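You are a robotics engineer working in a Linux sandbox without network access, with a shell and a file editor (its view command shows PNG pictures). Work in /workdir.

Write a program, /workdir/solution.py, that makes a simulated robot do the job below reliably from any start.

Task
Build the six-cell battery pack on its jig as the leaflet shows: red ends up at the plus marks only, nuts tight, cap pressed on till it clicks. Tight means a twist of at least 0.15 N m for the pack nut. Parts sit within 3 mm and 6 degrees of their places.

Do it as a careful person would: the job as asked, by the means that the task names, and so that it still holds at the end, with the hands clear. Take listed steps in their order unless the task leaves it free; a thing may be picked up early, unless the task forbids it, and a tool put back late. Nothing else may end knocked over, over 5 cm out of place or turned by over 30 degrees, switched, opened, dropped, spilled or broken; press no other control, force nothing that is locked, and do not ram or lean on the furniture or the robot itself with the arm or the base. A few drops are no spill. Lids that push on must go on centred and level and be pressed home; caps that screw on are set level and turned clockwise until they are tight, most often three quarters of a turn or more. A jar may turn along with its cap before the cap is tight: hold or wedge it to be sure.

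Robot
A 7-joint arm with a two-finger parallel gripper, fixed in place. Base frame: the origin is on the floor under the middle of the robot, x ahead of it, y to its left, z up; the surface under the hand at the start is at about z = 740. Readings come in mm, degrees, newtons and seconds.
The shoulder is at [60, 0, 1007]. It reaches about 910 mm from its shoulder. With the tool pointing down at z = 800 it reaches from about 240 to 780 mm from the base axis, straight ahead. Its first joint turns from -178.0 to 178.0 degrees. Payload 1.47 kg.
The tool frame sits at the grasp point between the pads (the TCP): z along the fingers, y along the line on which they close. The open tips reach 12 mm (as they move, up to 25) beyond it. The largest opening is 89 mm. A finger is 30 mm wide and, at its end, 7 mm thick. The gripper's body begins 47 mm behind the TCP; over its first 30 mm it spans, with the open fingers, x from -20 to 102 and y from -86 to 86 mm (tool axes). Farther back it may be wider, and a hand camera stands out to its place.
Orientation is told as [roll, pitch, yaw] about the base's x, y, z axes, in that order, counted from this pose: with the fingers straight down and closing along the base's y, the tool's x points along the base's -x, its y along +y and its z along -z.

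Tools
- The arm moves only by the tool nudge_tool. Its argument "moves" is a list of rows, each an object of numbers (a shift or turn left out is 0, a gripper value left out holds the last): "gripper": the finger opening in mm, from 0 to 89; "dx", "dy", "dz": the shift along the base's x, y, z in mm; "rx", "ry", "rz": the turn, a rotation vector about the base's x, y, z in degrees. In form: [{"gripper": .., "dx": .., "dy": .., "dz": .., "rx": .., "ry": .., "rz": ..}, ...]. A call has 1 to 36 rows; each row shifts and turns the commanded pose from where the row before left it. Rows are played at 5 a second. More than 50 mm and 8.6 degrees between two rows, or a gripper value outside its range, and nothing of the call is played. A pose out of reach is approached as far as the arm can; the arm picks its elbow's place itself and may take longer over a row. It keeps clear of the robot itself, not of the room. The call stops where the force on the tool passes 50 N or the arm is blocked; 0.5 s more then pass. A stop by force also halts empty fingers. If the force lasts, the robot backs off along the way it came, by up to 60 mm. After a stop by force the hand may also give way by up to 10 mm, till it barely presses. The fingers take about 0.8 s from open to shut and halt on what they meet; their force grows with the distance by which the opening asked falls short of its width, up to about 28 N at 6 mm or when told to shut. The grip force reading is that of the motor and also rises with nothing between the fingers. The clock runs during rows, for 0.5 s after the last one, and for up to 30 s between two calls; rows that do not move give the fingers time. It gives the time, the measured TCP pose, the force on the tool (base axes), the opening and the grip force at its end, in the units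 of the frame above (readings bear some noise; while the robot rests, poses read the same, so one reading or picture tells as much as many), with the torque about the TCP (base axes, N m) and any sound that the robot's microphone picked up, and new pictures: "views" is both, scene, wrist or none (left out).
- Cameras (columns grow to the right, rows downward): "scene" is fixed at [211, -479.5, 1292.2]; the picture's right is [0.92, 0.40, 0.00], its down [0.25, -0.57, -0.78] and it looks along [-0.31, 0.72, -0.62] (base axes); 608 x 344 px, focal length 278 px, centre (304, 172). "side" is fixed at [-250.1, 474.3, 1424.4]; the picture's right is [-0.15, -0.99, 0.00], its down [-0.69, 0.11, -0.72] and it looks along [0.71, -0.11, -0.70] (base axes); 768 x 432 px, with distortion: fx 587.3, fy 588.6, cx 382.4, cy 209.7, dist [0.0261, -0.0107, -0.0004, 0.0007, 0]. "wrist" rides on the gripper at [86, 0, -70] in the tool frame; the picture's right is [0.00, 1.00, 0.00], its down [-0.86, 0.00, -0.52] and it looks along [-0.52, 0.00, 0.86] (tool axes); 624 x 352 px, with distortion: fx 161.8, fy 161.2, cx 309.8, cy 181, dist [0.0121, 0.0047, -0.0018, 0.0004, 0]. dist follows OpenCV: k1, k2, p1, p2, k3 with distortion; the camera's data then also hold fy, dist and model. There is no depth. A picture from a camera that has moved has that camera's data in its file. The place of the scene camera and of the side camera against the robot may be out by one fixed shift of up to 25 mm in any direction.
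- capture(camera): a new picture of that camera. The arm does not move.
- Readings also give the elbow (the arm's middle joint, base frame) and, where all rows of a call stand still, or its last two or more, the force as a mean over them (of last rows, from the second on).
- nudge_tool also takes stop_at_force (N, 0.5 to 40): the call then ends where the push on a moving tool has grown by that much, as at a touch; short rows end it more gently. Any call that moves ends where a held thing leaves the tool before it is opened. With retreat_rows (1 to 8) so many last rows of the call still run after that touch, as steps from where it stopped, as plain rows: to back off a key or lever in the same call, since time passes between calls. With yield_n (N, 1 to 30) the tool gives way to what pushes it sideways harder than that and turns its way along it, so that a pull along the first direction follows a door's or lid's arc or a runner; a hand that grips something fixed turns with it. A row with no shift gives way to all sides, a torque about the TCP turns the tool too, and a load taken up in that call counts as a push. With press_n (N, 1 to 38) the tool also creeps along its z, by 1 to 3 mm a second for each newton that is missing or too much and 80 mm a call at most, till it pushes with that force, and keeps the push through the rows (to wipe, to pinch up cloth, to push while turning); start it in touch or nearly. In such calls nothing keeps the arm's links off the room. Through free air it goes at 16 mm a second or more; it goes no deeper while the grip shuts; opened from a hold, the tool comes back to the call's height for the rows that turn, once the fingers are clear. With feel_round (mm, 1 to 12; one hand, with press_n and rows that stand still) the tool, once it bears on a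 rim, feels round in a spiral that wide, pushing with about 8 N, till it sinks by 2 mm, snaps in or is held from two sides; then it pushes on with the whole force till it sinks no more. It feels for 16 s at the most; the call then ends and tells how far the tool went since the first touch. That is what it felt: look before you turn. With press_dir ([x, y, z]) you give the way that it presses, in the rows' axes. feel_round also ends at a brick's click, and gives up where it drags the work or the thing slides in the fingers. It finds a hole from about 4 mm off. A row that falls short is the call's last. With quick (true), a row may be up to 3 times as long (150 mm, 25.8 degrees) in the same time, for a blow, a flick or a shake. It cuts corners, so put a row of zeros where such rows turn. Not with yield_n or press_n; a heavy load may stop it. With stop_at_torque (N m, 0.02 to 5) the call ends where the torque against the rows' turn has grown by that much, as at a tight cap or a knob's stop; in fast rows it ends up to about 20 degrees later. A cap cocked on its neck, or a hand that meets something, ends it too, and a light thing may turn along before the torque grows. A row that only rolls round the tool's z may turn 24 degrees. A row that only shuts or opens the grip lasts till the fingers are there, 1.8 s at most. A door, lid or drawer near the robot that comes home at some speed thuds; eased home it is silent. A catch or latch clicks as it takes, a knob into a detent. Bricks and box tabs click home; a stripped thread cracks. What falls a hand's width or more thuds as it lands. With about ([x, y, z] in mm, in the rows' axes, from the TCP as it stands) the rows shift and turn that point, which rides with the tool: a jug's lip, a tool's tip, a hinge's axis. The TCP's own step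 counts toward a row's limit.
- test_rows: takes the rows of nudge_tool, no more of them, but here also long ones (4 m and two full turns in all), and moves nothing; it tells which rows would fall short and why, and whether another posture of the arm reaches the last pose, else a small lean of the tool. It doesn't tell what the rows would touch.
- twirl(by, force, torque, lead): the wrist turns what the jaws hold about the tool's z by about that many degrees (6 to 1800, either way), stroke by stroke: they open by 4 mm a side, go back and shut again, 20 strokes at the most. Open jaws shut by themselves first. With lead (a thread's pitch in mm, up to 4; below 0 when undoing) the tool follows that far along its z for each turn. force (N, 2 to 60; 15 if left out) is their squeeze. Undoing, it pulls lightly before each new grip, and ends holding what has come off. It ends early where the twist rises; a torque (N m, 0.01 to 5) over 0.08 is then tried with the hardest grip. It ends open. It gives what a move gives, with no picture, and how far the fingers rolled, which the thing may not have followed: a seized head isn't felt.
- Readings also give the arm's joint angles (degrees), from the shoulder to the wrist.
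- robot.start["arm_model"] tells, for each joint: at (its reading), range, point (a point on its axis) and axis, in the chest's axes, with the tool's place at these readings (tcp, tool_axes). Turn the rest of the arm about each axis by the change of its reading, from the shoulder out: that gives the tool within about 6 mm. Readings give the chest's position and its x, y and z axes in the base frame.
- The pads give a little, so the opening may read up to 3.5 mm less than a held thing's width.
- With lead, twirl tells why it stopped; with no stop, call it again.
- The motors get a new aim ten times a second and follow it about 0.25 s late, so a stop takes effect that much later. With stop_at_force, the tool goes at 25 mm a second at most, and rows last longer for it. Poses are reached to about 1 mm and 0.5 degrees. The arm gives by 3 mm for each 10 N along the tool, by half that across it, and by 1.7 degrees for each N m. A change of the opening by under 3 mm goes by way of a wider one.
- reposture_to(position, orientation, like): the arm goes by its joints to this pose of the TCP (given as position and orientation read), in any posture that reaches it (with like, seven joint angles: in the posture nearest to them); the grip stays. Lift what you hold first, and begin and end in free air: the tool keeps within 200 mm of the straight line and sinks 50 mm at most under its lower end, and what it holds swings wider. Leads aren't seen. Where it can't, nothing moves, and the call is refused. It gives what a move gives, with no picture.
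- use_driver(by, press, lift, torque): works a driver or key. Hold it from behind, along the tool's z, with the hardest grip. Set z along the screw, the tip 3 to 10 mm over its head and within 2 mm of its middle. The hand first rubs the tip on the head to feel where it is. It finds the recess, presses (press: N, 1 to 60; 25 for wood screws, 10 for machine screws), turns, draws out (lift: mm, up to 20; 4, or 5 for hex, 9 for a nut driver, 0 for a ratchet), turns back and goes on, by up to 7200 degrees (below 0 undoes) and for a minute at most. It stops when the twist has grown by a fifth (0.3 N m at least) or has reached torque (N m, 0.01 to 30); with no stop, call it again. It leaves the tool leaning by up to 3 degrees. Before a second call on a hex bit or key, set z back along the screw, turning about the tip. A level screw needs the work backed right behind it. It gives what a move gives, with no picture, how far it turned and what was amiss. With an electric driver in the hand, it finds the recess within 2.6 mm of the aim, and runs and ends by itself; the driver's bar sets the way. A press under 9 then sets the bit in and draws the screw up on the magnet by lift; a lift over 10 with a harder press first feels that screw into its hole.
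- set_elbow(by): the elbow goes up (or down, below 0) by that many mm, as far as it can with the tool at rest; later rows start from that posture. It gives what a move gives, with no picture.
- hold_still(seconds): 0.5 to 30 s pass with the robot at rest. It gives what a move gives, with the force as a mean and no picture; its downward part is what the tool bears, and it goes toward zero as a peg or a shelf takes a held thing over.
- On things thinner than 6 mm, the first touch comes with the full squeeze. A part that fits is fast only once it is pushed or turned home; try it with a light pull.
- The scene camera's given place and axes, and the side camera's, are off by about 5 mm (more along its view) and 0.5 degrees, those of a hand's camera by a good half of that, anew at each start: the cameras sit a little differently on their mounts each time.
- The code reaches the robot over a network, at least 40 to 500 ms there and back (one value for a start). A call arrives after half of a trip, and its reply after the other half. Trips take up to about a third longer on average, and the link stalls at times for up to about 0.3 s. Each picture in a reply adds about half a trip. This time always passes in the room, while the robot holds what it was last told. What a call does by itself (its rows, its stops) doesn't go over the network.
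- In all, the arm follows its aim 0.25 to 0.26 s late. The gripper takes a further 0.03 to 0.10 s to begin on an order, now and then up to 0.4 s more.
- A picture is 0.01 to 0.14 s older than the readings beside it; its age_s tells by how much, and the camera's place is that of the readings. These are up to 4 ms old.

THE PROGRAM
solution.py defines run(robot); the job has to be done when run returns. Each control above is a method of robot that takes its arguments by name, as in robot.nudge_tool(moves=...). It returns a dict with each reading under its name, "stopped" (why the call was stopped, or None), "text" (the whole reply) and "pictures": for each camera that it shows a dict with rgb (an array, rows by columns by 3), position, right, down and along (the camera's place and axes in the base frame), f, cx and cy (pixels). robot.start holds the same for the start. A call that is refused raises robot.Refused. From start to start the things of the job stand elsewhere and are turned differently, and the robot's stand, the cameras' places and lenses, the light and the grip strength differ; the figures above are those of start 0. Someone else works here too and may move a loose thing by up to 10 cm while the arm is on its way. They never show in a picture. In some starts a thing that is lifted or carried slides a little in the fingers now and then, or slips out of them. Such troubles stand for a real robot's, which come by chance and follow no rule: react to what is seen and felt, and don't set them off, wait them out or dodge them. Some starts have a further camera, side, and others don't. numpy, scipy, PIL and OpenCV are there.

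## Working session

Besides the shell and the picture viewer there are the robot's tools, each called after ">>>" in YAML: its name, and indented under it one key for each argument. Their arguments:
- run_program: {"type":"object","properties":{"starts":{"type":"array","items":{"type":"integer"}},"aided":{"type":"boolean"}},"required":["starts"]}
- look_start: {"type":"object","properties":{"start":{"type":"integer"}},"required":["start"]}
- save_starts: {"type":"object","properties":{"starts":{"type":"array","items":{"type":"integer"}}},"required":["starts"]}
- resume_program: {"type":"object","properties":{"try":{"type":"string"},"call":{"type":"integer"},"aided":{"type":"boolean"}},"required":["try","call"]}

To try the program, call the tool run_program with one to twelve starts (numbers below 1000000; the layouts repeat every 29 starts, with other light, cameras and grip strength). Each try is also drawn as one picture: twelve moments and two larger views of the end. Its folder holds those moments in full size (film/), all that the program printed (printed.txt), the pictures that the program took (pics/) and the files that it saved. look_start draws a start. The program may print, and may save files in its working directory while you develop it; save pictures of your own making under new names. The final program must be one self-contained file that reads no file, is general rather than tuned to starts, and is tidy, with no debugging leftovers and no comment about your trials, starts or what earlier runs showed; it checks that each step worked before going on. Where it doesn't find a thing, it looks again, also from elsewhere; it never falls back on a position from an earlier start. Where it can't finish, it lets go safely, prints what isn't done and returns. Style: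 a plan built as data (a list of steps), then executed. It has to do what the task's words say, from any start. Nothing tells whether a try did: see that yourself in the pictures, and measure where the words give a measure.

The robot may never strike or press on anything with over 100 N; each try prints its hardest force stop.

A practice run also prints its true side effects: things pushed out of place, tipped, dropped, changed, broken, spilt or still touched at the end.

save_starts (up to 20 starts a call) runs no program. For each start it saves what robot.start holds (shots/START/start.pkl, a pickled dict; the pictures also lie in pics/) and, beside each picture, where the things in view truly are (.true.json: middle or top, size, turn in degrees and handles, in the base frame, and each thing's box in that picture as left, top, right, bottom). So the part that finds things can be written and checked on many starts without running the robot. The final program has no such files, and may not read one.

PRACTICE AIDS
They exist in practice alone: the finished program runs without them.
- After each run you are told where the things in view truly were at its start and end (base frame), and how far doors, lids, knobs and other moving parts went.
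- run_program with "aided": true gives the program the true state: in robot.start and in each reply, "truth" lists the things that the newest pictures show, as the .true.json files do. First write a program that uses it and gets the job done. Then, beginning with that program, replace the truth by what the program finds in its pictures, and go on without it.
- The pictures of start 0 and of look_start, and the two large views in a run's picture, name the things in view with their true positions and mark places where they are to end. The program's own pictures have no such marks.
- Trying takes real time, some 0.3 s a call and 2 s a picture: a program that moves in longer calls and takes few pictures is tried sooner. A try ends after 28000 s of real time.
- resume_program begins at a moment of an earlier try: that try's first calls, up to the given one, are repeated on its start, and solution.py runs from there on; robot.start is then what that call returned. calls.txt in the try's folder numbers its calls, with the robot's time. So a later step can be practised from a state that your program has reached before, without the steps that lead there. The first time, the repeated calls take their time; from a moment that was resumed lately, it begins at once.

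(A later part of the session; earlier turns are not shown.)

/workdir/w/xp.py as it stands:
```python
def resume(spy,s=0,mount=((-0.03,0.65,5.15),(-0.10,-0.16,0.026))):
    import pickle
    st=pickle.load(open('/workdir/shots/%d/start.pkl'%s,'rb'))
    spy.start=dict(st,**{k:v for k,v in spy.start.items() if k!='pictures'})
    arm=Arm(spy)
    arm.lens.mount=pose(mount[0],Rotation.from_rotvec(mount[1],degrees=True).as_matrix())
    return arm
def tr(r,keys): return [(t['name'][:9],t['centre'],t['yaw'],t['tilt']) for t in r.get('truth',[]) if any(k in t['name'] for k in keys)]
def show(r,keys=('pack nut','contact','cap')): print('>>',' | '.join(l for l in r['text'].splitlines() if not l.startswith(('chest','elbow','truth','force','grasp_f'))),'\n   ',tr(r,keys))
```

```bash
cd /workdir/w && cat mk.sh && ./mk.sh b1.py && wc -l ../src/*.py ../solution.py && cat b1.py && cat hook.py | head -60
```

```text
#!/bin/bash
cat /workdir/src/*.py /workdir/w/hook.py /workdir/w/xp.py /workdir/w/$1 > /workdir/solution.py
   176 ../src/a_geom.py
   397 ../src/b_shapes.py
   286 ../src/c_photo.py
   244 ../src/c_search.py
   211 ../src/d_arm.py
   104 ../src/e_bench.py
   183 ../src/f_mover.py
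   211 ../src/g_scout.py
   234 ../src/h_handler.py
   277 ../src/i_builder.py
  2409 ../solution.py
  4732 total
class Noted(Builder):
    def log(s,what,*a):
        spy=s.arm.robot; r=s.arm.reading; f=lambda v,n=1:np.round(np.array(v,float),n).tolist()
        last=next((q for _,q in spy.log[::-1] if q.get('truth')),{})
        if what=='step': spy.tag=a[0]; m='=== '+a[0]; s.dump()
        elif what=='examine': m='examine %s at %s: '%(a[0].shape.name,f(a[1].middle,0))+' ; '.join('%.2f/%.2f %s %s'%(o.score,o.likeness,f(o.middle,0),versus(o,last)) for o in a[2][:2])
        elif what=='standoff': m='standoff %.2f/%.0f'%a[1:]
        elif what=='gripped': m='gripped w %.1f F %s'%(s.arm.opening,r['force'])
        elif what=='move':
            mv=a[1]
            m='move none' if mv is None else 'move cost %.1f grasp %.1f open %.0f tilt %.0f>%.0f blockers %s goal %s'%(mv.cost,mv.grasp.cost,mv.grasp.opening,angle((a[0].T@mv.grasp.hold)[:3,2],-Z),angle((mv.goal@mv.grasp.hold)[:3,2],-Z),[b.shape.name for b in mv.blockers],f(mv.goal[:3,3],0))
        elif what=='hold':
            ax=s.arm.tool[:3,:3]; m='hold %.2f>%.2f d %s r %s w %.1f truth %s'%(a[2],a[3]-0.15,f(ax.T@(apply(a[0].T,s.grasp.point)-apply(a[1],s.grasp.point))),f(ax.T@rotvec(a[0].T[:3,:3]@a[1][:3,:3].T)),s.arm.opening,versus(a[0],last))
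        elif what=='lower': m='lower err %s F %s'%(f(s.arm.tool[:3,3]-a[1][:3,3]),r['force'])
        elif what=='tap':
            F=lambda q:np.array(q.get('mean force',q['force'])); tt=[(t['centre'],t['tilt']) for t in last.get('truth',[]) if NAMES.get(t['name'])==a[0].shape.name]
            m='tap %s err %s dF %s dT %s %s'%(a[3],f(s.arm.tool[:3,3]-a[1][:3,3]),f(F(r)-F(a[2])),f(np.array(r['wrist_torque'])-a[2]['wrist_torque'],2),tt)
        elif what=='sits': m='sits %.2f off %.1f lean %.1f %s'%(a[0].score,a[1],a[2],versus(a[0],last))
        elif what=='pack': m='pack %s %s'%(desc(a[0]),f(a[1],2))
        elif what=='twirl': m='twirl %s %s z %.1f %s'%(a[0].get('fingers rolled'),a[0]['stopped'],r['position'][2],[t['centre'] for t in last.get('truth',[]) if 'pack nut' in t['name']])
        elif what=='press': m='press %s F %s z %.1f heard %s'%(a[0],r.get('mean force',r['force']),r['position'][2],s.arm.heard)
        else: m=what+' '+' '.join(str(f(v,2)) if not isinstance(v,str) else v for v in a)
        s.notes.write('#%d t%.0f %s\n'%(len(spy.log)-1,r['time_s'],m)); s.notes.flush()
    def dump(s):
        b=s.bench; idx=lambda th:b.things.index(th)
        s.states[len(s.arm.robot.log)-1]=_pickle.dumps(dict(things=[(t.shape.name,t.T,t.score,t.placed,t.doubtful) for t in b.things],missing=[(t.shape.name,t.T) for t in b.missing],clutter=b.clutter,bare=(b.bare,b.corner,b.step),mount=s.arm.lens.mount,marks=s.marks,turned=s.turned,parts={k:idx(v) for k,v in s.parts.items() if v in b.things},step=s.arm.robot.tag))
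def experiment(spy):
    import builtins,time
    R=globals().get('RESUME')
    if R:
        first=_pickle.load(open('/workdir/runs/%s/log.pkl'%R[0],'rb'))[0][1]
        spy.start=dict(first,**{k:v for k,v in spy.start.items() if k!='pictures'})
    B=Noted(spy)
    if R:
        S=_pickle.load(open('/workdir/runs/%s/states.pkl'%R[0],'rb')); st=_pickle.loads(S[max(k for k in S if k<=R[1])])
        SH={s.name:s for s in (JIG,STAND,TRAY,PEGBOARD,HOLDER,CELL,SPACER,BOARD,NUT,CAP)}; b=B.bench
        for n,T,sc,pl,d in st['things']:
            t=Thing(SH[n],T); t.score,t.placed,t.doubtful=sc,pl,d; b.things.append(t)
        b.jig=b.things[0]; b.missing=[Thing(SH[n],T) for n,T in st['missing']]; b.clutter=st['clutter']; b.bare,b.corner,b.step=st['bare']
        B.arm.lens.mount=st['mount']; B.marks,B.turned=st['marks'],st['turned']; B.parts={k:b.things[i] for k,i in st['parts'].items()}
        del PLAN[:[p.text for p in PLAN].index(st['step'])]
        tweak(B)
    B.notes=open('notes.txt','w'); B.states={}
    def p(*a): builtins.print(*a); B.log('!!',*map(str,a))
    globals()['print']=p
    try: build(B)
    finally:
        _pickle.dump(B.states,open('states.pkl','wb')); B.log('cpu',time.process_time())


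import pickle as _pickle
class Spy:
    """dev only: logs every call"""
    def __init__(s,robot):
        s._r=robot; s.start=robot.start; s.Refused=robot.Refused; s.log=[('start',robot.start)]; s.tag=''; s.verbose=False
    def __getattr__(s,name):
        f=getattr(s._r,name)
        def g(**k):
            r=f(**k); r['_call']=(name,{a:b for a,b in k.items() if a!='moves'},len(k.get('moves',[]))); s.log.append((s.tag,r))
            if s.verbose and 'position' in r:
                std=('time_s','position','orientation','force','wrist_torque','gripper_width','grasp_force','joint angles','stopped','text','pictures','elbow','chest position','chest axes','truth','arm_model','_call','mean force',"joints allow a turn about the tool's z of")
                print('#%d'%(len(s.log)-1),s.tag,name[:5],r['time_s'],r['position'],r['orientation'],'F',r.get('mean force',r['force']),'T',r['wrist_torque'],'w',r['gripper_width'],r['grasp_force'],(r['stopped'] or '')[:70],{a:b for a,b in r.items() if a not in std} or '')
            return r
        return g
    def save(s): _pickle.dump(s.log,open('log.pkl','wb'))
def desc(T): return '%s yaw %.2f tilt %.2f'%(np.round(T[:3,3],2),heading(T[:3,0]),tilt_of(T))
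def run(robot):
    spy=Spy(robot)
    try: experiment(spy)
    finally: spy.save()
NAMES={'cell holder':'holder','battery cell':'cell','cell spacer':'spacer','contact board':'board','pack nut':'nut','connector cap':'cap','cell stand':'cell stand','nut board':'nut tray','pack parts board':'parts tray'}
def versus(th,reply):
    c=[t for t in reply.get('truth',[]) if NAMES.get(t['name'])==th.shape.name]
    if not c: return '? tilt %.0f'%tilt_of(th.T)
    t=min(c,key=lambda t:np.linalg.norm(th.middle-t['centre'])); d=th.middle-t['centre']
    if np.linalg.norm(d)>15: return 'FALSE'
    return 'd%s dyaw %.0f tilt %.0f/%d'%(np.round(d,1),wrap(heading(th.T[:3,0])-t['yaw']) if not th.shape.round else 0,tilt_of(th.T),t['tilt'])
```

```bash
cd /workdir/src && cat i_builder.py
```

```text
# ---------------------------------------------------------------- the job

# Heights in the holder's frame: where each part's origin ends, and how far over that it first meets the pack.
SEATS = {CELL: (SLOT_FLOOR + 35, 22.0), SPACER: (SHOULDER, 25.0), BOARD: (SLOT_FLOOR + 70, 13.0), NUT: (81.4, 5.6), CAP: (80.0, 10.5)}
NUT_HOME = SEATS[BOARD][0] + BOARD_TOP
PITCH, TWIST, LEAST_TWIST = 0.8, 0.24, 0.17
FLIP = pose(R=spin(X, 180))


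class Builder(Handler):
    """The steps of the leaflet. Each one raises Trouble unless it has seen or felt that it worked."""

    def __init__(self, robot):
        super().__init__(robot)
        self.marks, self.parts, self.turned = None, {}, {}

    @property
    def pack(self):
        return self.bench.all(HOLDER)[0].T

    def take_stock(self):
        self.find_jig()
        self.survey()

    def next_part(self, shape, merit=lambda thing: thing.score):
        self.settle_doubts()
        found = self.bench.all(shape, False)
        return max(found, key=merit) if found else next(thing for thing in self.bench.missing if thing.shape is shape)

    def sits(self, thing, goal, photos, felt=False):
        """Whether the photos show the thing at the goal, where its height may have been felt; if so, it counts as placed."""
        seen, blockers = Thing(thing.shape, goal), solids_of(self.bench.others(thing))
        wanted = seen.middle
        fit([seen], photos, [Prior(goal, (2, 2, 0.1), (0.3, 0.3, 1)) if felt else Prior(goal, 4, 5)], (3, 2, 2), [blockers])
        seen.score = score_of(seen, photos, blockers)[0]
        off = np.linalg.norm(seen.middle - wanted)
        lean = angle(seen.T[:3, 2], goal[:3, 2]) if thing.shape.round else gap(seen.T, goal)[1]
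        self.log("sits", seen, off, lean)
        thing.placed = seen.score > 0.33 and off < 3 and lean < (2 if thing.shape.long else 8)
        if thing.placed:
            thing.T, thing.doubtful = goal, False
        return thing.placed

    def track_pack(self, photo, point):
        """Follows the pack, which has some play in the jig, as the photo shows it at the point; gives its shift."""
        placed = [thing for thing in self.bench.things if thing.placed]
        total, weights = np.zeros(3), 1.0
        for thing in [thing for thing in placed if thing.shape.long]:
            seen, blockers = Thing(thing.shape, thing.T), solids_of(self.bench.others(thing))
            spread = fit([seen], [photo], [Prior(thing.T, (1.5, 1.5, 0.05), (0.02, 0.02, 0.3))], (3, 2, 2), [blockers])
            weight = evidence(seen, [photo], blockers)[0] / (spread[:2].max() ** 2 + 0.04)
            total, weights = total + weight * (apply(seen.T @ inverse(thing.T), point) - point), weights + weight
        shift = total / weights * (1, 1, 0)
        self.log("track", shift, weights)
        for thing in placed:
            thing.T = shifted(thing.T, shift)
        return shift

    def on_post(self, nut, goal):
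        """Whether the held nut is round its post, and hasn't slid down beside it."""
        photo = self.photo()
        post = goal[:3, 3] + self.track_pack(photo, goal[:3, 3])
        fit([nut], [photo], [Prior(nut.T, (1.5, 1.5, 0.2), 3)], (3, 2, 2))
        self.log("on post", nut.T[:3, 3] - post)
        return np.linalg.norm((nut.T[:3, 3] - post)[:2]) < 3.2

    def install(self, thing, seat, entry, inspect=None, press=None):
        """Puts the thing on its seat, and sees that it sits there."""
        name = thing.shape.name
        goal = self.fetch(thing, lambda: [(0, seat @ twin) for twin in thing.shape.twins], inspect)
        for radius in (2, 2, 3, 3) if thing.shape is NUT else (3, 3, 4, 5):
            goal = shifted(goal, self.track_pack(self.hover(goal, entry), goal[:3, 3]))
            self.approach(goal, entry)
            if thing.shape not in (SPACER, BOARD) or self.thread(goal, entry):
                short = self.work_in(goal, radius)
                if short < entry - 3 and (thing.shape is not NUT or self.on_post(thing, goal)):
                    break
            self.withdraw(20)
        else:
            self.mishaps.append(goal @ self.hold)
            raise Trouble(f"the {name} doesn't go in")
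        if press:
            press()
        self.let_go()
        thing.T = goal
        if not (short < SEATED and self.sits(thing, goal, [self.photo()], True) or self.sits(thing, goal, self.look_at(thing))):
            raise Trouble(f"the {name} doesn't sit in its place")

    def seat(self, shape, x=0.0):
        return self.pack @ pose((x, 0, SEATS[shape][0]))

    def read_marks(self, holder, photos):
        """Turns the holder's frame so that the marks are on its -y side."""
        blockers = solids_of(self.bench.others(holder))
        for side in (None, -1, 1):
            if side:
                face = apply(holder.T, grid(SLOTS, [15.5 * side], [16]))
                photos = photos + self.look(face, 1, 72, holder, side * holder.T[:3, 1])
            front, back = (redness(holder, photos, side, blockers) for side in (-1, 1))
            self.log("marks", front, back)
            for values, other, turn in ((front, back, 0), (back, front, 180)):
                if (values > 0.2).sum() >= 2 or side == 1 and (other < 0.1).sum() >= 4 and not (other > 0.2).any():
                    holder.T = holder.T @ level((0, 0, 0), turn)
                    return
        raise Trouble("the holder's marks can't be read")

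    def place_holder(self):
        holder, seat = self.next_part(HOLDER), self.bench.jig.T @ pose((0, 0, JIG_TOP))
        self.install(holder, seat, 12.0, self.read_marks)
        photos = self.look(apply(seat, grid(SLOTS, [-15.5], [16])), 2, 72, holder, -seat[:3, 1])
        blockers = solids_of(self.bench.others(holder))
        holder.T = seat
        fit([holder], photos, [Prior(seat, (0.7, 0.7, 0.05), (0.02, 0.02, 0.4))], (2, 2), [blockers])
        marks = redness(holder, photos, -1, blockers)
        self.log("pack", inverse(seat) @ holder.T, marks)
        if np.isnan(marks).any() or (marks > 0.2).sum() != 3:
            holder.placed = False
            raise Trouble("three plus marks don't show on the arrow's side")
        self.marks = marks > 0.2

    def place_cell(self, plus, number):
        """The cell in that slot of those marked plus (red end up), or of the others (red end down)."""
        x = np.array(SLOTS)[self.marks == plus][number]
        up = 1 if plus else -1
        cell = self.next_part(CELL, lambda cell: 300 * round(up * cell.T[2, 2]) - np.linalg.norm(cell.middle - self.pack[:3, 3]))
        self.install(cell, self.seat(CELL, x) @ (np.eye(4) if plus else FLIP), SEATS[CELL][1])

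    def place_plate(self, shape):
        self.install(self.next_part(shape), self.seat(shape), SEATS[shape][1])

    def place_nut(self, post):
        nut = self.next_part(NUT)
        self.install(nut, self.seat(NUT, post), SEATS[NUT][1])
        self.parts[post], self.turned[post] = nut, 0.0

    def stand_over_nut(self, post):
        """The open fingers round the nut, with the tool on the post's axis."""
        arm, nut = self.arm, self.parts[post]
        height = max(SEATS[NUT][0] - PITCH * self.turned[post] / 360, NUT_HOME)
        nut.T = self.pack @ pose((post, 0, height))
        place = nut.T[:3, 3] + (tip_reach(2 * NUT_RADIUS) + NUT_COLLAR) * Z
        T = pose(place, hand_axes(self.kinematics.bearing(place)))
        if gap(arm.tool, T)[0] > 5:
            self.travel(shifted(T, 35 * Z), 2 * NUT_RADIUS + 14)
            arm.line(shifted(T, 14 * Z), 5, stop_at_force=4)
        else:
            T = pose(place, swing(arm.tool[:3, 2], -Z) @ arm.tool[:3, :3])
        for _ in range(2):
            arm.line(T, 4, stop_at_force=4)
        if gap(arm.tool, T)[0] > 3:
            raise Trouble("the fingers don't get round the nut")

    def twirl(self, post, by):
        """Screws the nut on; gives the twist at which that ended early, or 0."""
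        self.stand_over_nut(post)
        reply = self.arm.call("twirl", by=max(by, 30), force=20, torque=TWIST, lead=PITCH)
        self.arm.lose_aim()
        self.turned[post] += reply.get("fingers rolled", 0)
        self.log("twirl", reply)
        why = reply["stopped"] or ""
        if "hold nothing" in why:
            self.parts[post].placed = False
            raise Trouble("the nut isn't on its post")
        told = re.search(r"([\d.]+) N m", why)
        return TWIST if "torque asked for" in why else float(told[1]) if told else 0.0

    def resists(self, post):
        """Whether the nut withstands the least twist that counts as tight, in one slow turn of the hand."""
        arm = self.arm
        self.stand_over_nut(post)
        arm.grip(0, 2)
        free = arm.follow([pose(arm.aim[:3, 3], spin(Z, -turn) @ arm.aim[:3, :3]) for turn in np.arange(1, 31) * 1.5],
                          stop_at_torque=LEAST_TWIST)
        why = arm.stopped
        self.log("resists", why)
        arm.grip(2 * NUT_RADIUS + 12, 2)
        arm.lose_aim()
        return not free and "torque" in why

    def run_down(self, post):
        """Screws the nut on till it is just clear of the board, which then still lies level."""
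        wanted = (SEATS[NUT][0] - NUT_HOME - 0.8) / PITCH * 360
        for _ in range(4):
            if self.turned[post] > wanted - 30 or self.twirl(post, wanted - self.turned[post]):
                break
        self.withdraw()

    def tighten(self, post):
        full = (SEATS[NUT][0] - NUT_HOME) / PITCH * 360
        for _ in range(7):
            twist = self.twirl(post, min(max(full - self.turned[post], 0) + 400, 1800))
            if twist > LEAST_TWIST or (twist or self.turned[post] > full + 350) and self.resists(post):
                break
        else:
            raise Trouble("the nut doesn't get tight")
        self.withdraw()
        nut = self.parts[post]
        if not self.sits(nut, self.pack @ pose((post, 0, NUT_HOME)), self.look_at(nut)):
            raise Trouble("the nut is stiff but not down on the board")

    def find_opening(self, cap, photos):
        """Turns the cap's frame so that its open end is at the bottom."""
        ends = {end: end * cap.T[:3, 2] for end in (1, -1) if end * cap.T[2, 2] > -0.5}
        for facing in ends.values():
            if len(ends) > 1:
                photos = photos + self.look(cap.middle[None], 1, 55, cap, facing)
        top, bottom = (np.nan_to_num(hollowness(cap, photos, end), nan=0.08) for end in (1, -1))
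        self.log("opening", top, bottom)
        if top > bottom:
            cap.T = cap.T @ pose((0, 0, CAP_TOP)) @ FLIP

    def press_cap(self):
        arm = self.arm
        for force in (14, 20, 26):
            if "snap" not in arm.heard:
                arm.follow([arm.aim] * 8, press_n=force, press_dir=[0, 0, -1])
                self.log("press", force)
        if "snap" not in arm.heard:
            raise Trouble("the cap didn't click")

    def place_cap(self):
        board = self.bench.all(BOARD)[0]
        blockers = solids_of(self.bench.others(board))
        fit([board], self.look_at(board), [Prior(board.T, (0.7, 0.7, 0.2), (0.2, 0.1, 0.4))], (2, 2), [blockers])
        seat = level((*board.T[:2, 3], self.seat(CAP)[2, 3]), heading(board.T[:3, 0]))
        self.arm.heard = ""
        self.install(self.next_part(CAP), seat, SEATS[CAP][1], self.find_opening, self.press_cap)


Step = namedtuple("Step", "text action arguments")

PLAN = [
    Step("find the jig and the parts", Builder.take_stock, ()),
    Step("put the holder in the jig", Builder.place_holder, ()),
    *(Step(f"put in cell {n + 1} with its red end up", Builder.place_cell, (True, n)) for n in range(3)),
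    *(Step(f"put in cell {n + 1} with its red end down", Builder.place_cell, (False, n)) for n in range(3)),
    Step("put on the spacer", Builder.place_plate, (SPACER,)),
    Step("put on the contact board", Builder.place_plate, (BOARD,)),
    Step("put on the first nut", Builder.place_nut, (POSTS[0],)),
    Step("run the first nut down", Builder.run_down, (POSTS[0],)),
    Step("put on the second nut", Builder.place_nut, (POSTS[1],)),
    Step("tighten the second nut", Builder.tighten, (POSTS[1],)),
    Step("tighten the first nut", Builder.tighten, (POSTS[0],)),
    Step("make sure that the second nut is still tight", Builder.tighten, (POSTS[1],)),
    Step("press on the cap", Builder.place_cap, ()),
    Step("take the hand clear", Builder.stand_clear, ()),
]
ATTEMPTS = 7


def attempt(builder, step):
    """Tries a step, and again after each trouble; tells whether it was done."""
    for _ in range(ATTEMPTS):
        try:
            step.action(builder, *step.arguments)
            return True
        except Trouble as trouble:
            print(f"Trying to {step.text}: {trouble}.")
        for remedy in (builder.recover, builder.recover, builder.abandon):
            try:
                remedy()
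                break
            except Trouble as trouble:
                print(f"Freeing the hand: {trouble}.")
    return False


def build(builder):
    for number, step in enumerate(PLAN):
        builder.log("step", step.text)
        if not attempt(builder, step):
            attempt(builder, PLAN[-1])
            print("Not done: " + "; ".join(step.text for step in PLAN[number:-1]) + ".")
            return
    print("The pack is built.")
```

```bash
cd /workdir/src && grep -n "log" *.py | grep -v "^b_shapes" ; cat a_geom.py | head -40
```

```text
c_photo.py:84:            like = (np.abs(np.log(ratio[:, ::2] / ratio[:, 1:2])).max(1) < width) & (ratio[:, 1] > 0.35)
c_search.py:219:    rim, pit = np.log(colours[..., 0] + 5).reshape(len(colours), 2, -1).mean((0, 2))
g_scout.py:158:            self.log("examine", thing, guess, found)
g_scout.py:210:    def log(self, *what):
h_handler.py:35:        self.log("standoff", thing, edges, amount)
h_handler.py:52:        self.log("gripped", thing)
h_handler.py:81:        self.log("hold", thing, believed, tries[0][0], max(entry[0] for entry in tries[1:]) + 0.15)
h_handler.py:105:        self.log("lower", self.held, goal @ self.hold)
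h_handler.py:128:            self.log("tap", self.held, goal @ self.hold, free, through)
h_handler.py:162:            self.log("move", thing, move)
h_handler.py:179:            self.log("move", thing, move)
i_builder.py:40:        self.log("sits", seen, off, lean)
i_builder.py:56:        self.log("track", shift, weights)
i_builder.py:66:        self.log("on post", nut.T[:3, 3] - post)
i_builder.py:102:            self.log("marks", front, back)
i_builder.py:117:        self.log("pack", inverse(seat) @ holder.T, marks)
i_builder.py:161:        self.log("twirl", reply)
i_builder.py:177:        self.log("resists", why)
i_builder.py:210:        self.log("opening", top, bottom)
i_builder.py:219:                self.log("press", force)
i_builder.py:272:        builder.log("step", step.text)
import functools
import itertools
import re
from collections import namedtuple

import cv2
import numpy as np
from scipy import ndimage
from scipy.sparse import coo_array
from scipy.sparse.csgraph import connected_components
from scipy.spatial import ConvexHull, KDTree
from scipy.spatial.transform import Rotation

X, Y, Z = np.eye(3)
TABLE = 740.0
BASE_RADIUS = 160.0


# ---------------------------------------------------------------- geometry

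def unit(v):
    v = np.asarray(v, float)
    return v / np.maximum(np.linalg.norm(v, axis=-1, keepdims=True), 1e-9)


def spin(axis, degrees):
    return cv2.Rodrigues(unit(axis) * np.radians(degrees))[0]


def rotvec(R):
    """The rotation vector of R, in degrees."""
    return Rotation.from_matrix(R).as_rotvec(degrees=True)


def pose(p=(0, 0, 0), R=None):
    T = np.eye(4)
    T[:3, 3] = p
    if R is not None:
        T[:3, :3] = R
    return T
```

```bash
cd /workdir/src && cat h_handler.py
```

```text
# ---------------------------------------------------------------- picking up and putting down

SEATED = 2.4
CATCH = 1.0


def squared(hold, grasp):
    """A hold as the closing fingers leave it: with the thing square to them and midway between them."""
    R = swing(hold[:3, 1], grasp.hold[:3, 1]) @ hold[:3, :3]
    return pose(grasp.point - R @ (apply(inverse(hold), grasp.point) * (1, 0, 1)), R)


class Handler(Scout):
    """Takes things from where they lie to where they should be."""

    grasp = None

    def loose(self, *but):
        return [thing for thing in self.bench.others(*but) if thing.shape.grips and not thing.placed]

    def withdraw(self, distance=STANDOFF):
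        arm = self.arm
        arm.lose_aim()
        if not arm.line(shifted(arm.aim, distance * way_out(arm.aim)), 10, stop_at_force=15):
            raise Trouble(f"the hand can't draw back: {arm.stopped}")

    def pick(self, thing, move, photos):
        arm, name, grasp = self.arm, thing.shape.name, move.grasp
        change, T = inverse(thing.T) @ move.start, move.start @ grasp.hold
        self.travel(shifted(T, STANDOFF * way_out(T)), grasp.opening)
        photo, blockers = self.photo(), solids_of(self.bench.others(thing))
        edges, _, amount = evidence(thing, [photo], blockers)
        self.log("standoff", thing, edges, amount)
        if amount > 10 and edges < 0.2:
            raise Trouble(f"the {name} is no longer where it was")
        fit([thing], photos + [photo], [Prior(thing.T, 1, (0.3, 0.3, 1))], (2, 2), [blockers])
        start = thing.T @ change
        T = start @ grasp.hold
        self.mishaps.append(T)
        for distance in (15, 0):
            if not arm.line(shifted(T, distance * way_out(T)), 5, stop_at_force=4) and gap(arm.tool, T)[0] > 2.5:
                raise Trouble(f"the fingers met something on the way to the {name}")
        hold = squared(inverse(start) @ arm.tool, grasp)
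        if not -4.5 < arm.grip(0, 2) - grasp.width < 2:
            width = arm.opening
            arm.grip(grasp.opening)
            raise Trouble(f"the fingers shut to {width:.0f} mm, which isn't the {name}")
        self.held, self.hold, self.grasp, thing.T = thing, hold, grasp, start
        self.mishaps.pop()
        self.log("gripped", thing)
        # A plate that is cocked on the posts comes free only if it is levelled on the way up.
        lifted = turned(thing.shape, thing.T, swing(thing.T[:3, 2], Z)) if thing.shape.long and tilt_of(thing.T) < 10 else thing.T
        if not arm.line(shifted(lifted @ inverse(thing.T) @ arm.aim, 26 * Z), 5, stop_at_force=12) or not self.holding():
            raise Trouble(f"the {name} didn't come up with the hand")

    def holding(self):
        return self.held is not None and self.arm.opening > max(self.grasp.width - 6, 2)

    def feel_hold(self):
        if not self.holding():
            raise Trouble(f"the {self.held.shape.name} slipped out")

    def check_hold(self):
        """Looks at the held thing, corrects the hold if it has slid or turned between the pads, and gives the photo."""
        self.feel_hold()
        photo, thing = self.photo(), self.held
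        across, out, believed = photo.tool[:3, 1], way_out(photo.tool), thing.T
        axes, point = np.c_[np.cross(across, out), across, out], apply(believed, self.grasp.point)
        shift, tilt, turns = (0.25, 0.4, (0, 8, -8, 20, -20)) if thing.shape.long else (0.1, 0.03, (0,))
        tries = []
        for drop, turn in grid((0, 3, 6, 10, 14), turns):
            R = spin(across, turn)
            thing.T = pose(point - R @ point - drop * out, R) @ believed
            fit([thing], [photo], [Prior(thing.T, (shift, shift, 1.5), (tilt, 5 if turn else tilt, tilt), axes)], (3, 2, 2))
            edges, colours, _ = evidence(thing, [photo])
            slide = (point - apply(thing.T, self.grasp.point)) @ out
            tries.append((edges + 0.2 * colours - 0.012 * abs(slide) - 0.2 * bool(turn), thing.T))
        thing.T = max(tries, key=lambda entry: entry[0])[1]
        self.log("hold", thing, believed, tries[0][0], max(entry[0] for entry in tries[1:]) + 0.15)
        self.hold = inverse(thing.T) @ photo.tool
        return photo

    def hover(self, goal, entry):
        """Carries the held thing to well over where it may first meet something, and gives a photo from there."""
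        self.travel(shifted(goal @ self.hold, (entry + 25) * Z))
        return self.check_hold()

    def approach(self, goal, entry):
        """Brings the held thing to just over where it may first meet something."""
        arm, T = self.arm, goal @ self.hold
        if self.bench.obstacles(self.held).gaps(hand_solids(self.grasp.width), [T]).min() < -1:
            raise Trouble(f"the {self.held.shape.name} has shifted too far in the fingers")
        arm.lose_aim()
        for height in (entry + 25, entry + 13, entry + 4):
            if not arm.line(shifted(T, height * Z), 4, stop_at_force=4):
                break

    def sink(self, goal, force):
        """Lowers the held thing till it bears; gives how far over the goal it is then."""
        arm, height = self.arm, (goal @ self.hold)[2, 3]
        arm.line(shifted(arm.aim, (height - arm.aim[2, 3] - 12) * Z), 2.5, stop_at_force=force)
        self.feel_hold()
        self.log("lower", self.held, goal @ self.hold)
        return arm.tool[2, 3] - height

    def work_in(self, goal, radius):
        """Lowers the held thing, feeling round for as long as that gets it deeper; gives how far over the goal it ends."""
        before, short = np.inf, self.sink(goal, 6)
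        while SEATED < short < before - 1.5:
            self.arm.follow([self.arm.aim] * 3, press_n=10, feel_round=radius, press_dir=[0, 0, -1])
            before, short = short, self.sink(goal, 6)
        return short

    def thread(self, goal, entry):
        """Taps the held plate down, each time where the posts most likely still are, till both are in its holes."""
        arm, holes = self.arm, grid(POSTS, [0], [0])
        guesses = [goal @ level((x, y, 0), yaw) for x, y, yaw in np.random.default_rng(0).normal(0, (0.9, 0.9, 0.35), (300, 3))]
        posts, odds = np.array([apply(T, holes)[:, :2] for T in guesses]), np.ones(len(guesses))
        caught = np.linalg.norm(posts[:, None] - posts, axis=-1).max(-1) < CATCH
        for _ in range(10):
            T = guesses[np.argmax(caught @ odds)] @ self.hold
            arm.line(shifted(T, (entry + 4) * Z), 2.5, rest=3, stop_at_force=4)
            free = arm.reading
            through = arm.line(shifted(T, (entry - 5) * Z), 1.5, rest=3, stop_at_force=2.5)
            self.feel_hold()
            self.log("tap", self.held, goal @ self.hold, free, through)
            if through:
                return True
            tried = apply(arm.tool @ inverse(self.hold), holes)[:, :2]
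            odds *= np.where(np.linalg.norm(posts - tried, axis=-1).max(-1) < CATCH, 0.2, 1)
        return False

    def let_go(self):
        thing, self.held = self.held, None
        thing.T = self.arm.tool @ inverse(self.hold)
        self.arm.grip(self.grasp.width + RELEASE, 2)
        self.withdraw()

    def set_down(self, goal):
        thing = self.held
        self.hover(goal, 0)
        self.approach(goal, 0)
        if self.sink(goal, 2.5) > 12:
            self.mishaps.append(goal @ self.hold)
            raise Trouble(f"the {thing.shape.name} met something where it was to be set down")
        self.let_go()

    def fetch(self, thing, goals, inspect=None, pending=()):
        """Picks the thing up, to go to one of the goals, after clearing the way; gives that goal.

        goals gives (cost, pose) pairs. A thing that no one grip takes there is first set down in a handier way.
        """
        for _ in range(6):
            photos = self.locate(thing)
            if inspect:
                inspect(thing, photos)
            self.settle_doubts()
            wanted = goals()
            move = self.choose(thing, wanted, self.loose(thing, *pending))
            self.log("move", thing, move)
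            if move is None:
                self.restage(thing, wanted[0][1][2, :3] if wanted else Z, photos)
            elif move.blockers:
                self.clear_away(move.blockers[0], [thing, *pending])
            else:
                self.pick(thing, move, photos)
                return move.goal
        raise Trouble(f"no way was found to take the {thing.shape.name}")

    def clear_away(self, thing, pending):
        self.set_down(self.fetch(thing, lambda: self.free_places(thing, resting_axis(thing.shape, thing.T)[1], pending), None, pending))

    def restage(self, thing, up, photos):
        """Sets the thing down on bare bench, with the axis up, or as near to that as one grip allows."""
        for axis in sorted([*thing.shape.ups, *thing.shape.leans], key=lambda axis: -axis @ up):
            move = self.choose(thing, self.free_places(thing, axis, wanted=up), [], rough=True)
            self.log("move", thing, move)
            if move:
                self.pick(thing, move, photos)
                return self.set_down(move.goal)
        self.bench.claim(thing, 40)
        raise Trouble(f"the {thing.shape.name} can't be gripped where it lies")

    def note_drop(self):
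        """Takes the thing that was held to lie below the hand, and doubts what it may have hit."""
        thing, self.held = self.held, None
        thing.T = self.arm.tool @ inverse(self.hold)
        below = solids_of(self.bench.others(thing))
        while sunk(thing) < -2 and below.clearance(apply(thing.T, thing.shape.skin)).min() > 0:
            thing.T = shifted(thing.T, -2 * Z)
        for other in self.loose():
            other.doubtful |= np.linalg.norm(other.middle - thing.middle) < thing.shape.radius + other.shape.radius + 40

    def recover(self):
        """Gets the hand free and empty, and the arm back into its usual posture."""
        arm = self.arm
        if self.held and not self.holding():
            self.note_drop()
        if arm.tool[2, 3] < TABLE + 170:
            self.withdraw()
        if self.kinematics.misplaced(arm.reading["joint angles"], arm.tool):
            self.reset_posture()
        if self.held:
            thing = self.held
            self.check_hold()
            grasp, places = self.grasp._replace(hold=self.hold), self.free_places(thing, thing.T[2, :3])
            obstacles = self.bench.obstacles(thing)
            costs = self.efforts(obstacles, [grasp], places)[0] if places else []
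            _, goal, _ = self.roomiest(obstacles, grasp, grasp.width + RELEASE, places, costs, [], np.inf)
            if goal is None:
                raise Trouble(f"there is no place for the {thing.shape.name}")
            self.set_down(goal)

    def abandon(self):
        """Lowers what is still held straight down till it bears, lets go, and starts afresh from the usual posture."""
        arm = self.arm
        arm.lose_aim()
        if self.held:
            self.held.T = arm.tool @ inverse(self.hold)
            arm.line(shifted(arm.aim, (sunk(self.held) - 5) * Z), 5, stop_at_force=3)
            self.let_go()
        self.reset_posture()

    def stand_clear(self):
        self.arm.lose_aim()
        self.arm.follow(self.rise(self.arm.aim, 1000, 30))

    def reset_posture(self):
        arm = self.arm
        self.stand_clear()
        bearing = self.kinematics.bearing(arm.aim[:3, 3])
        arm.reposture(pose(self.kinematics.shoulder * (1, 1, 0) + spin(Z, bearing) @ (400, 0, 1020), hand_axes(bearing, 10)))
```

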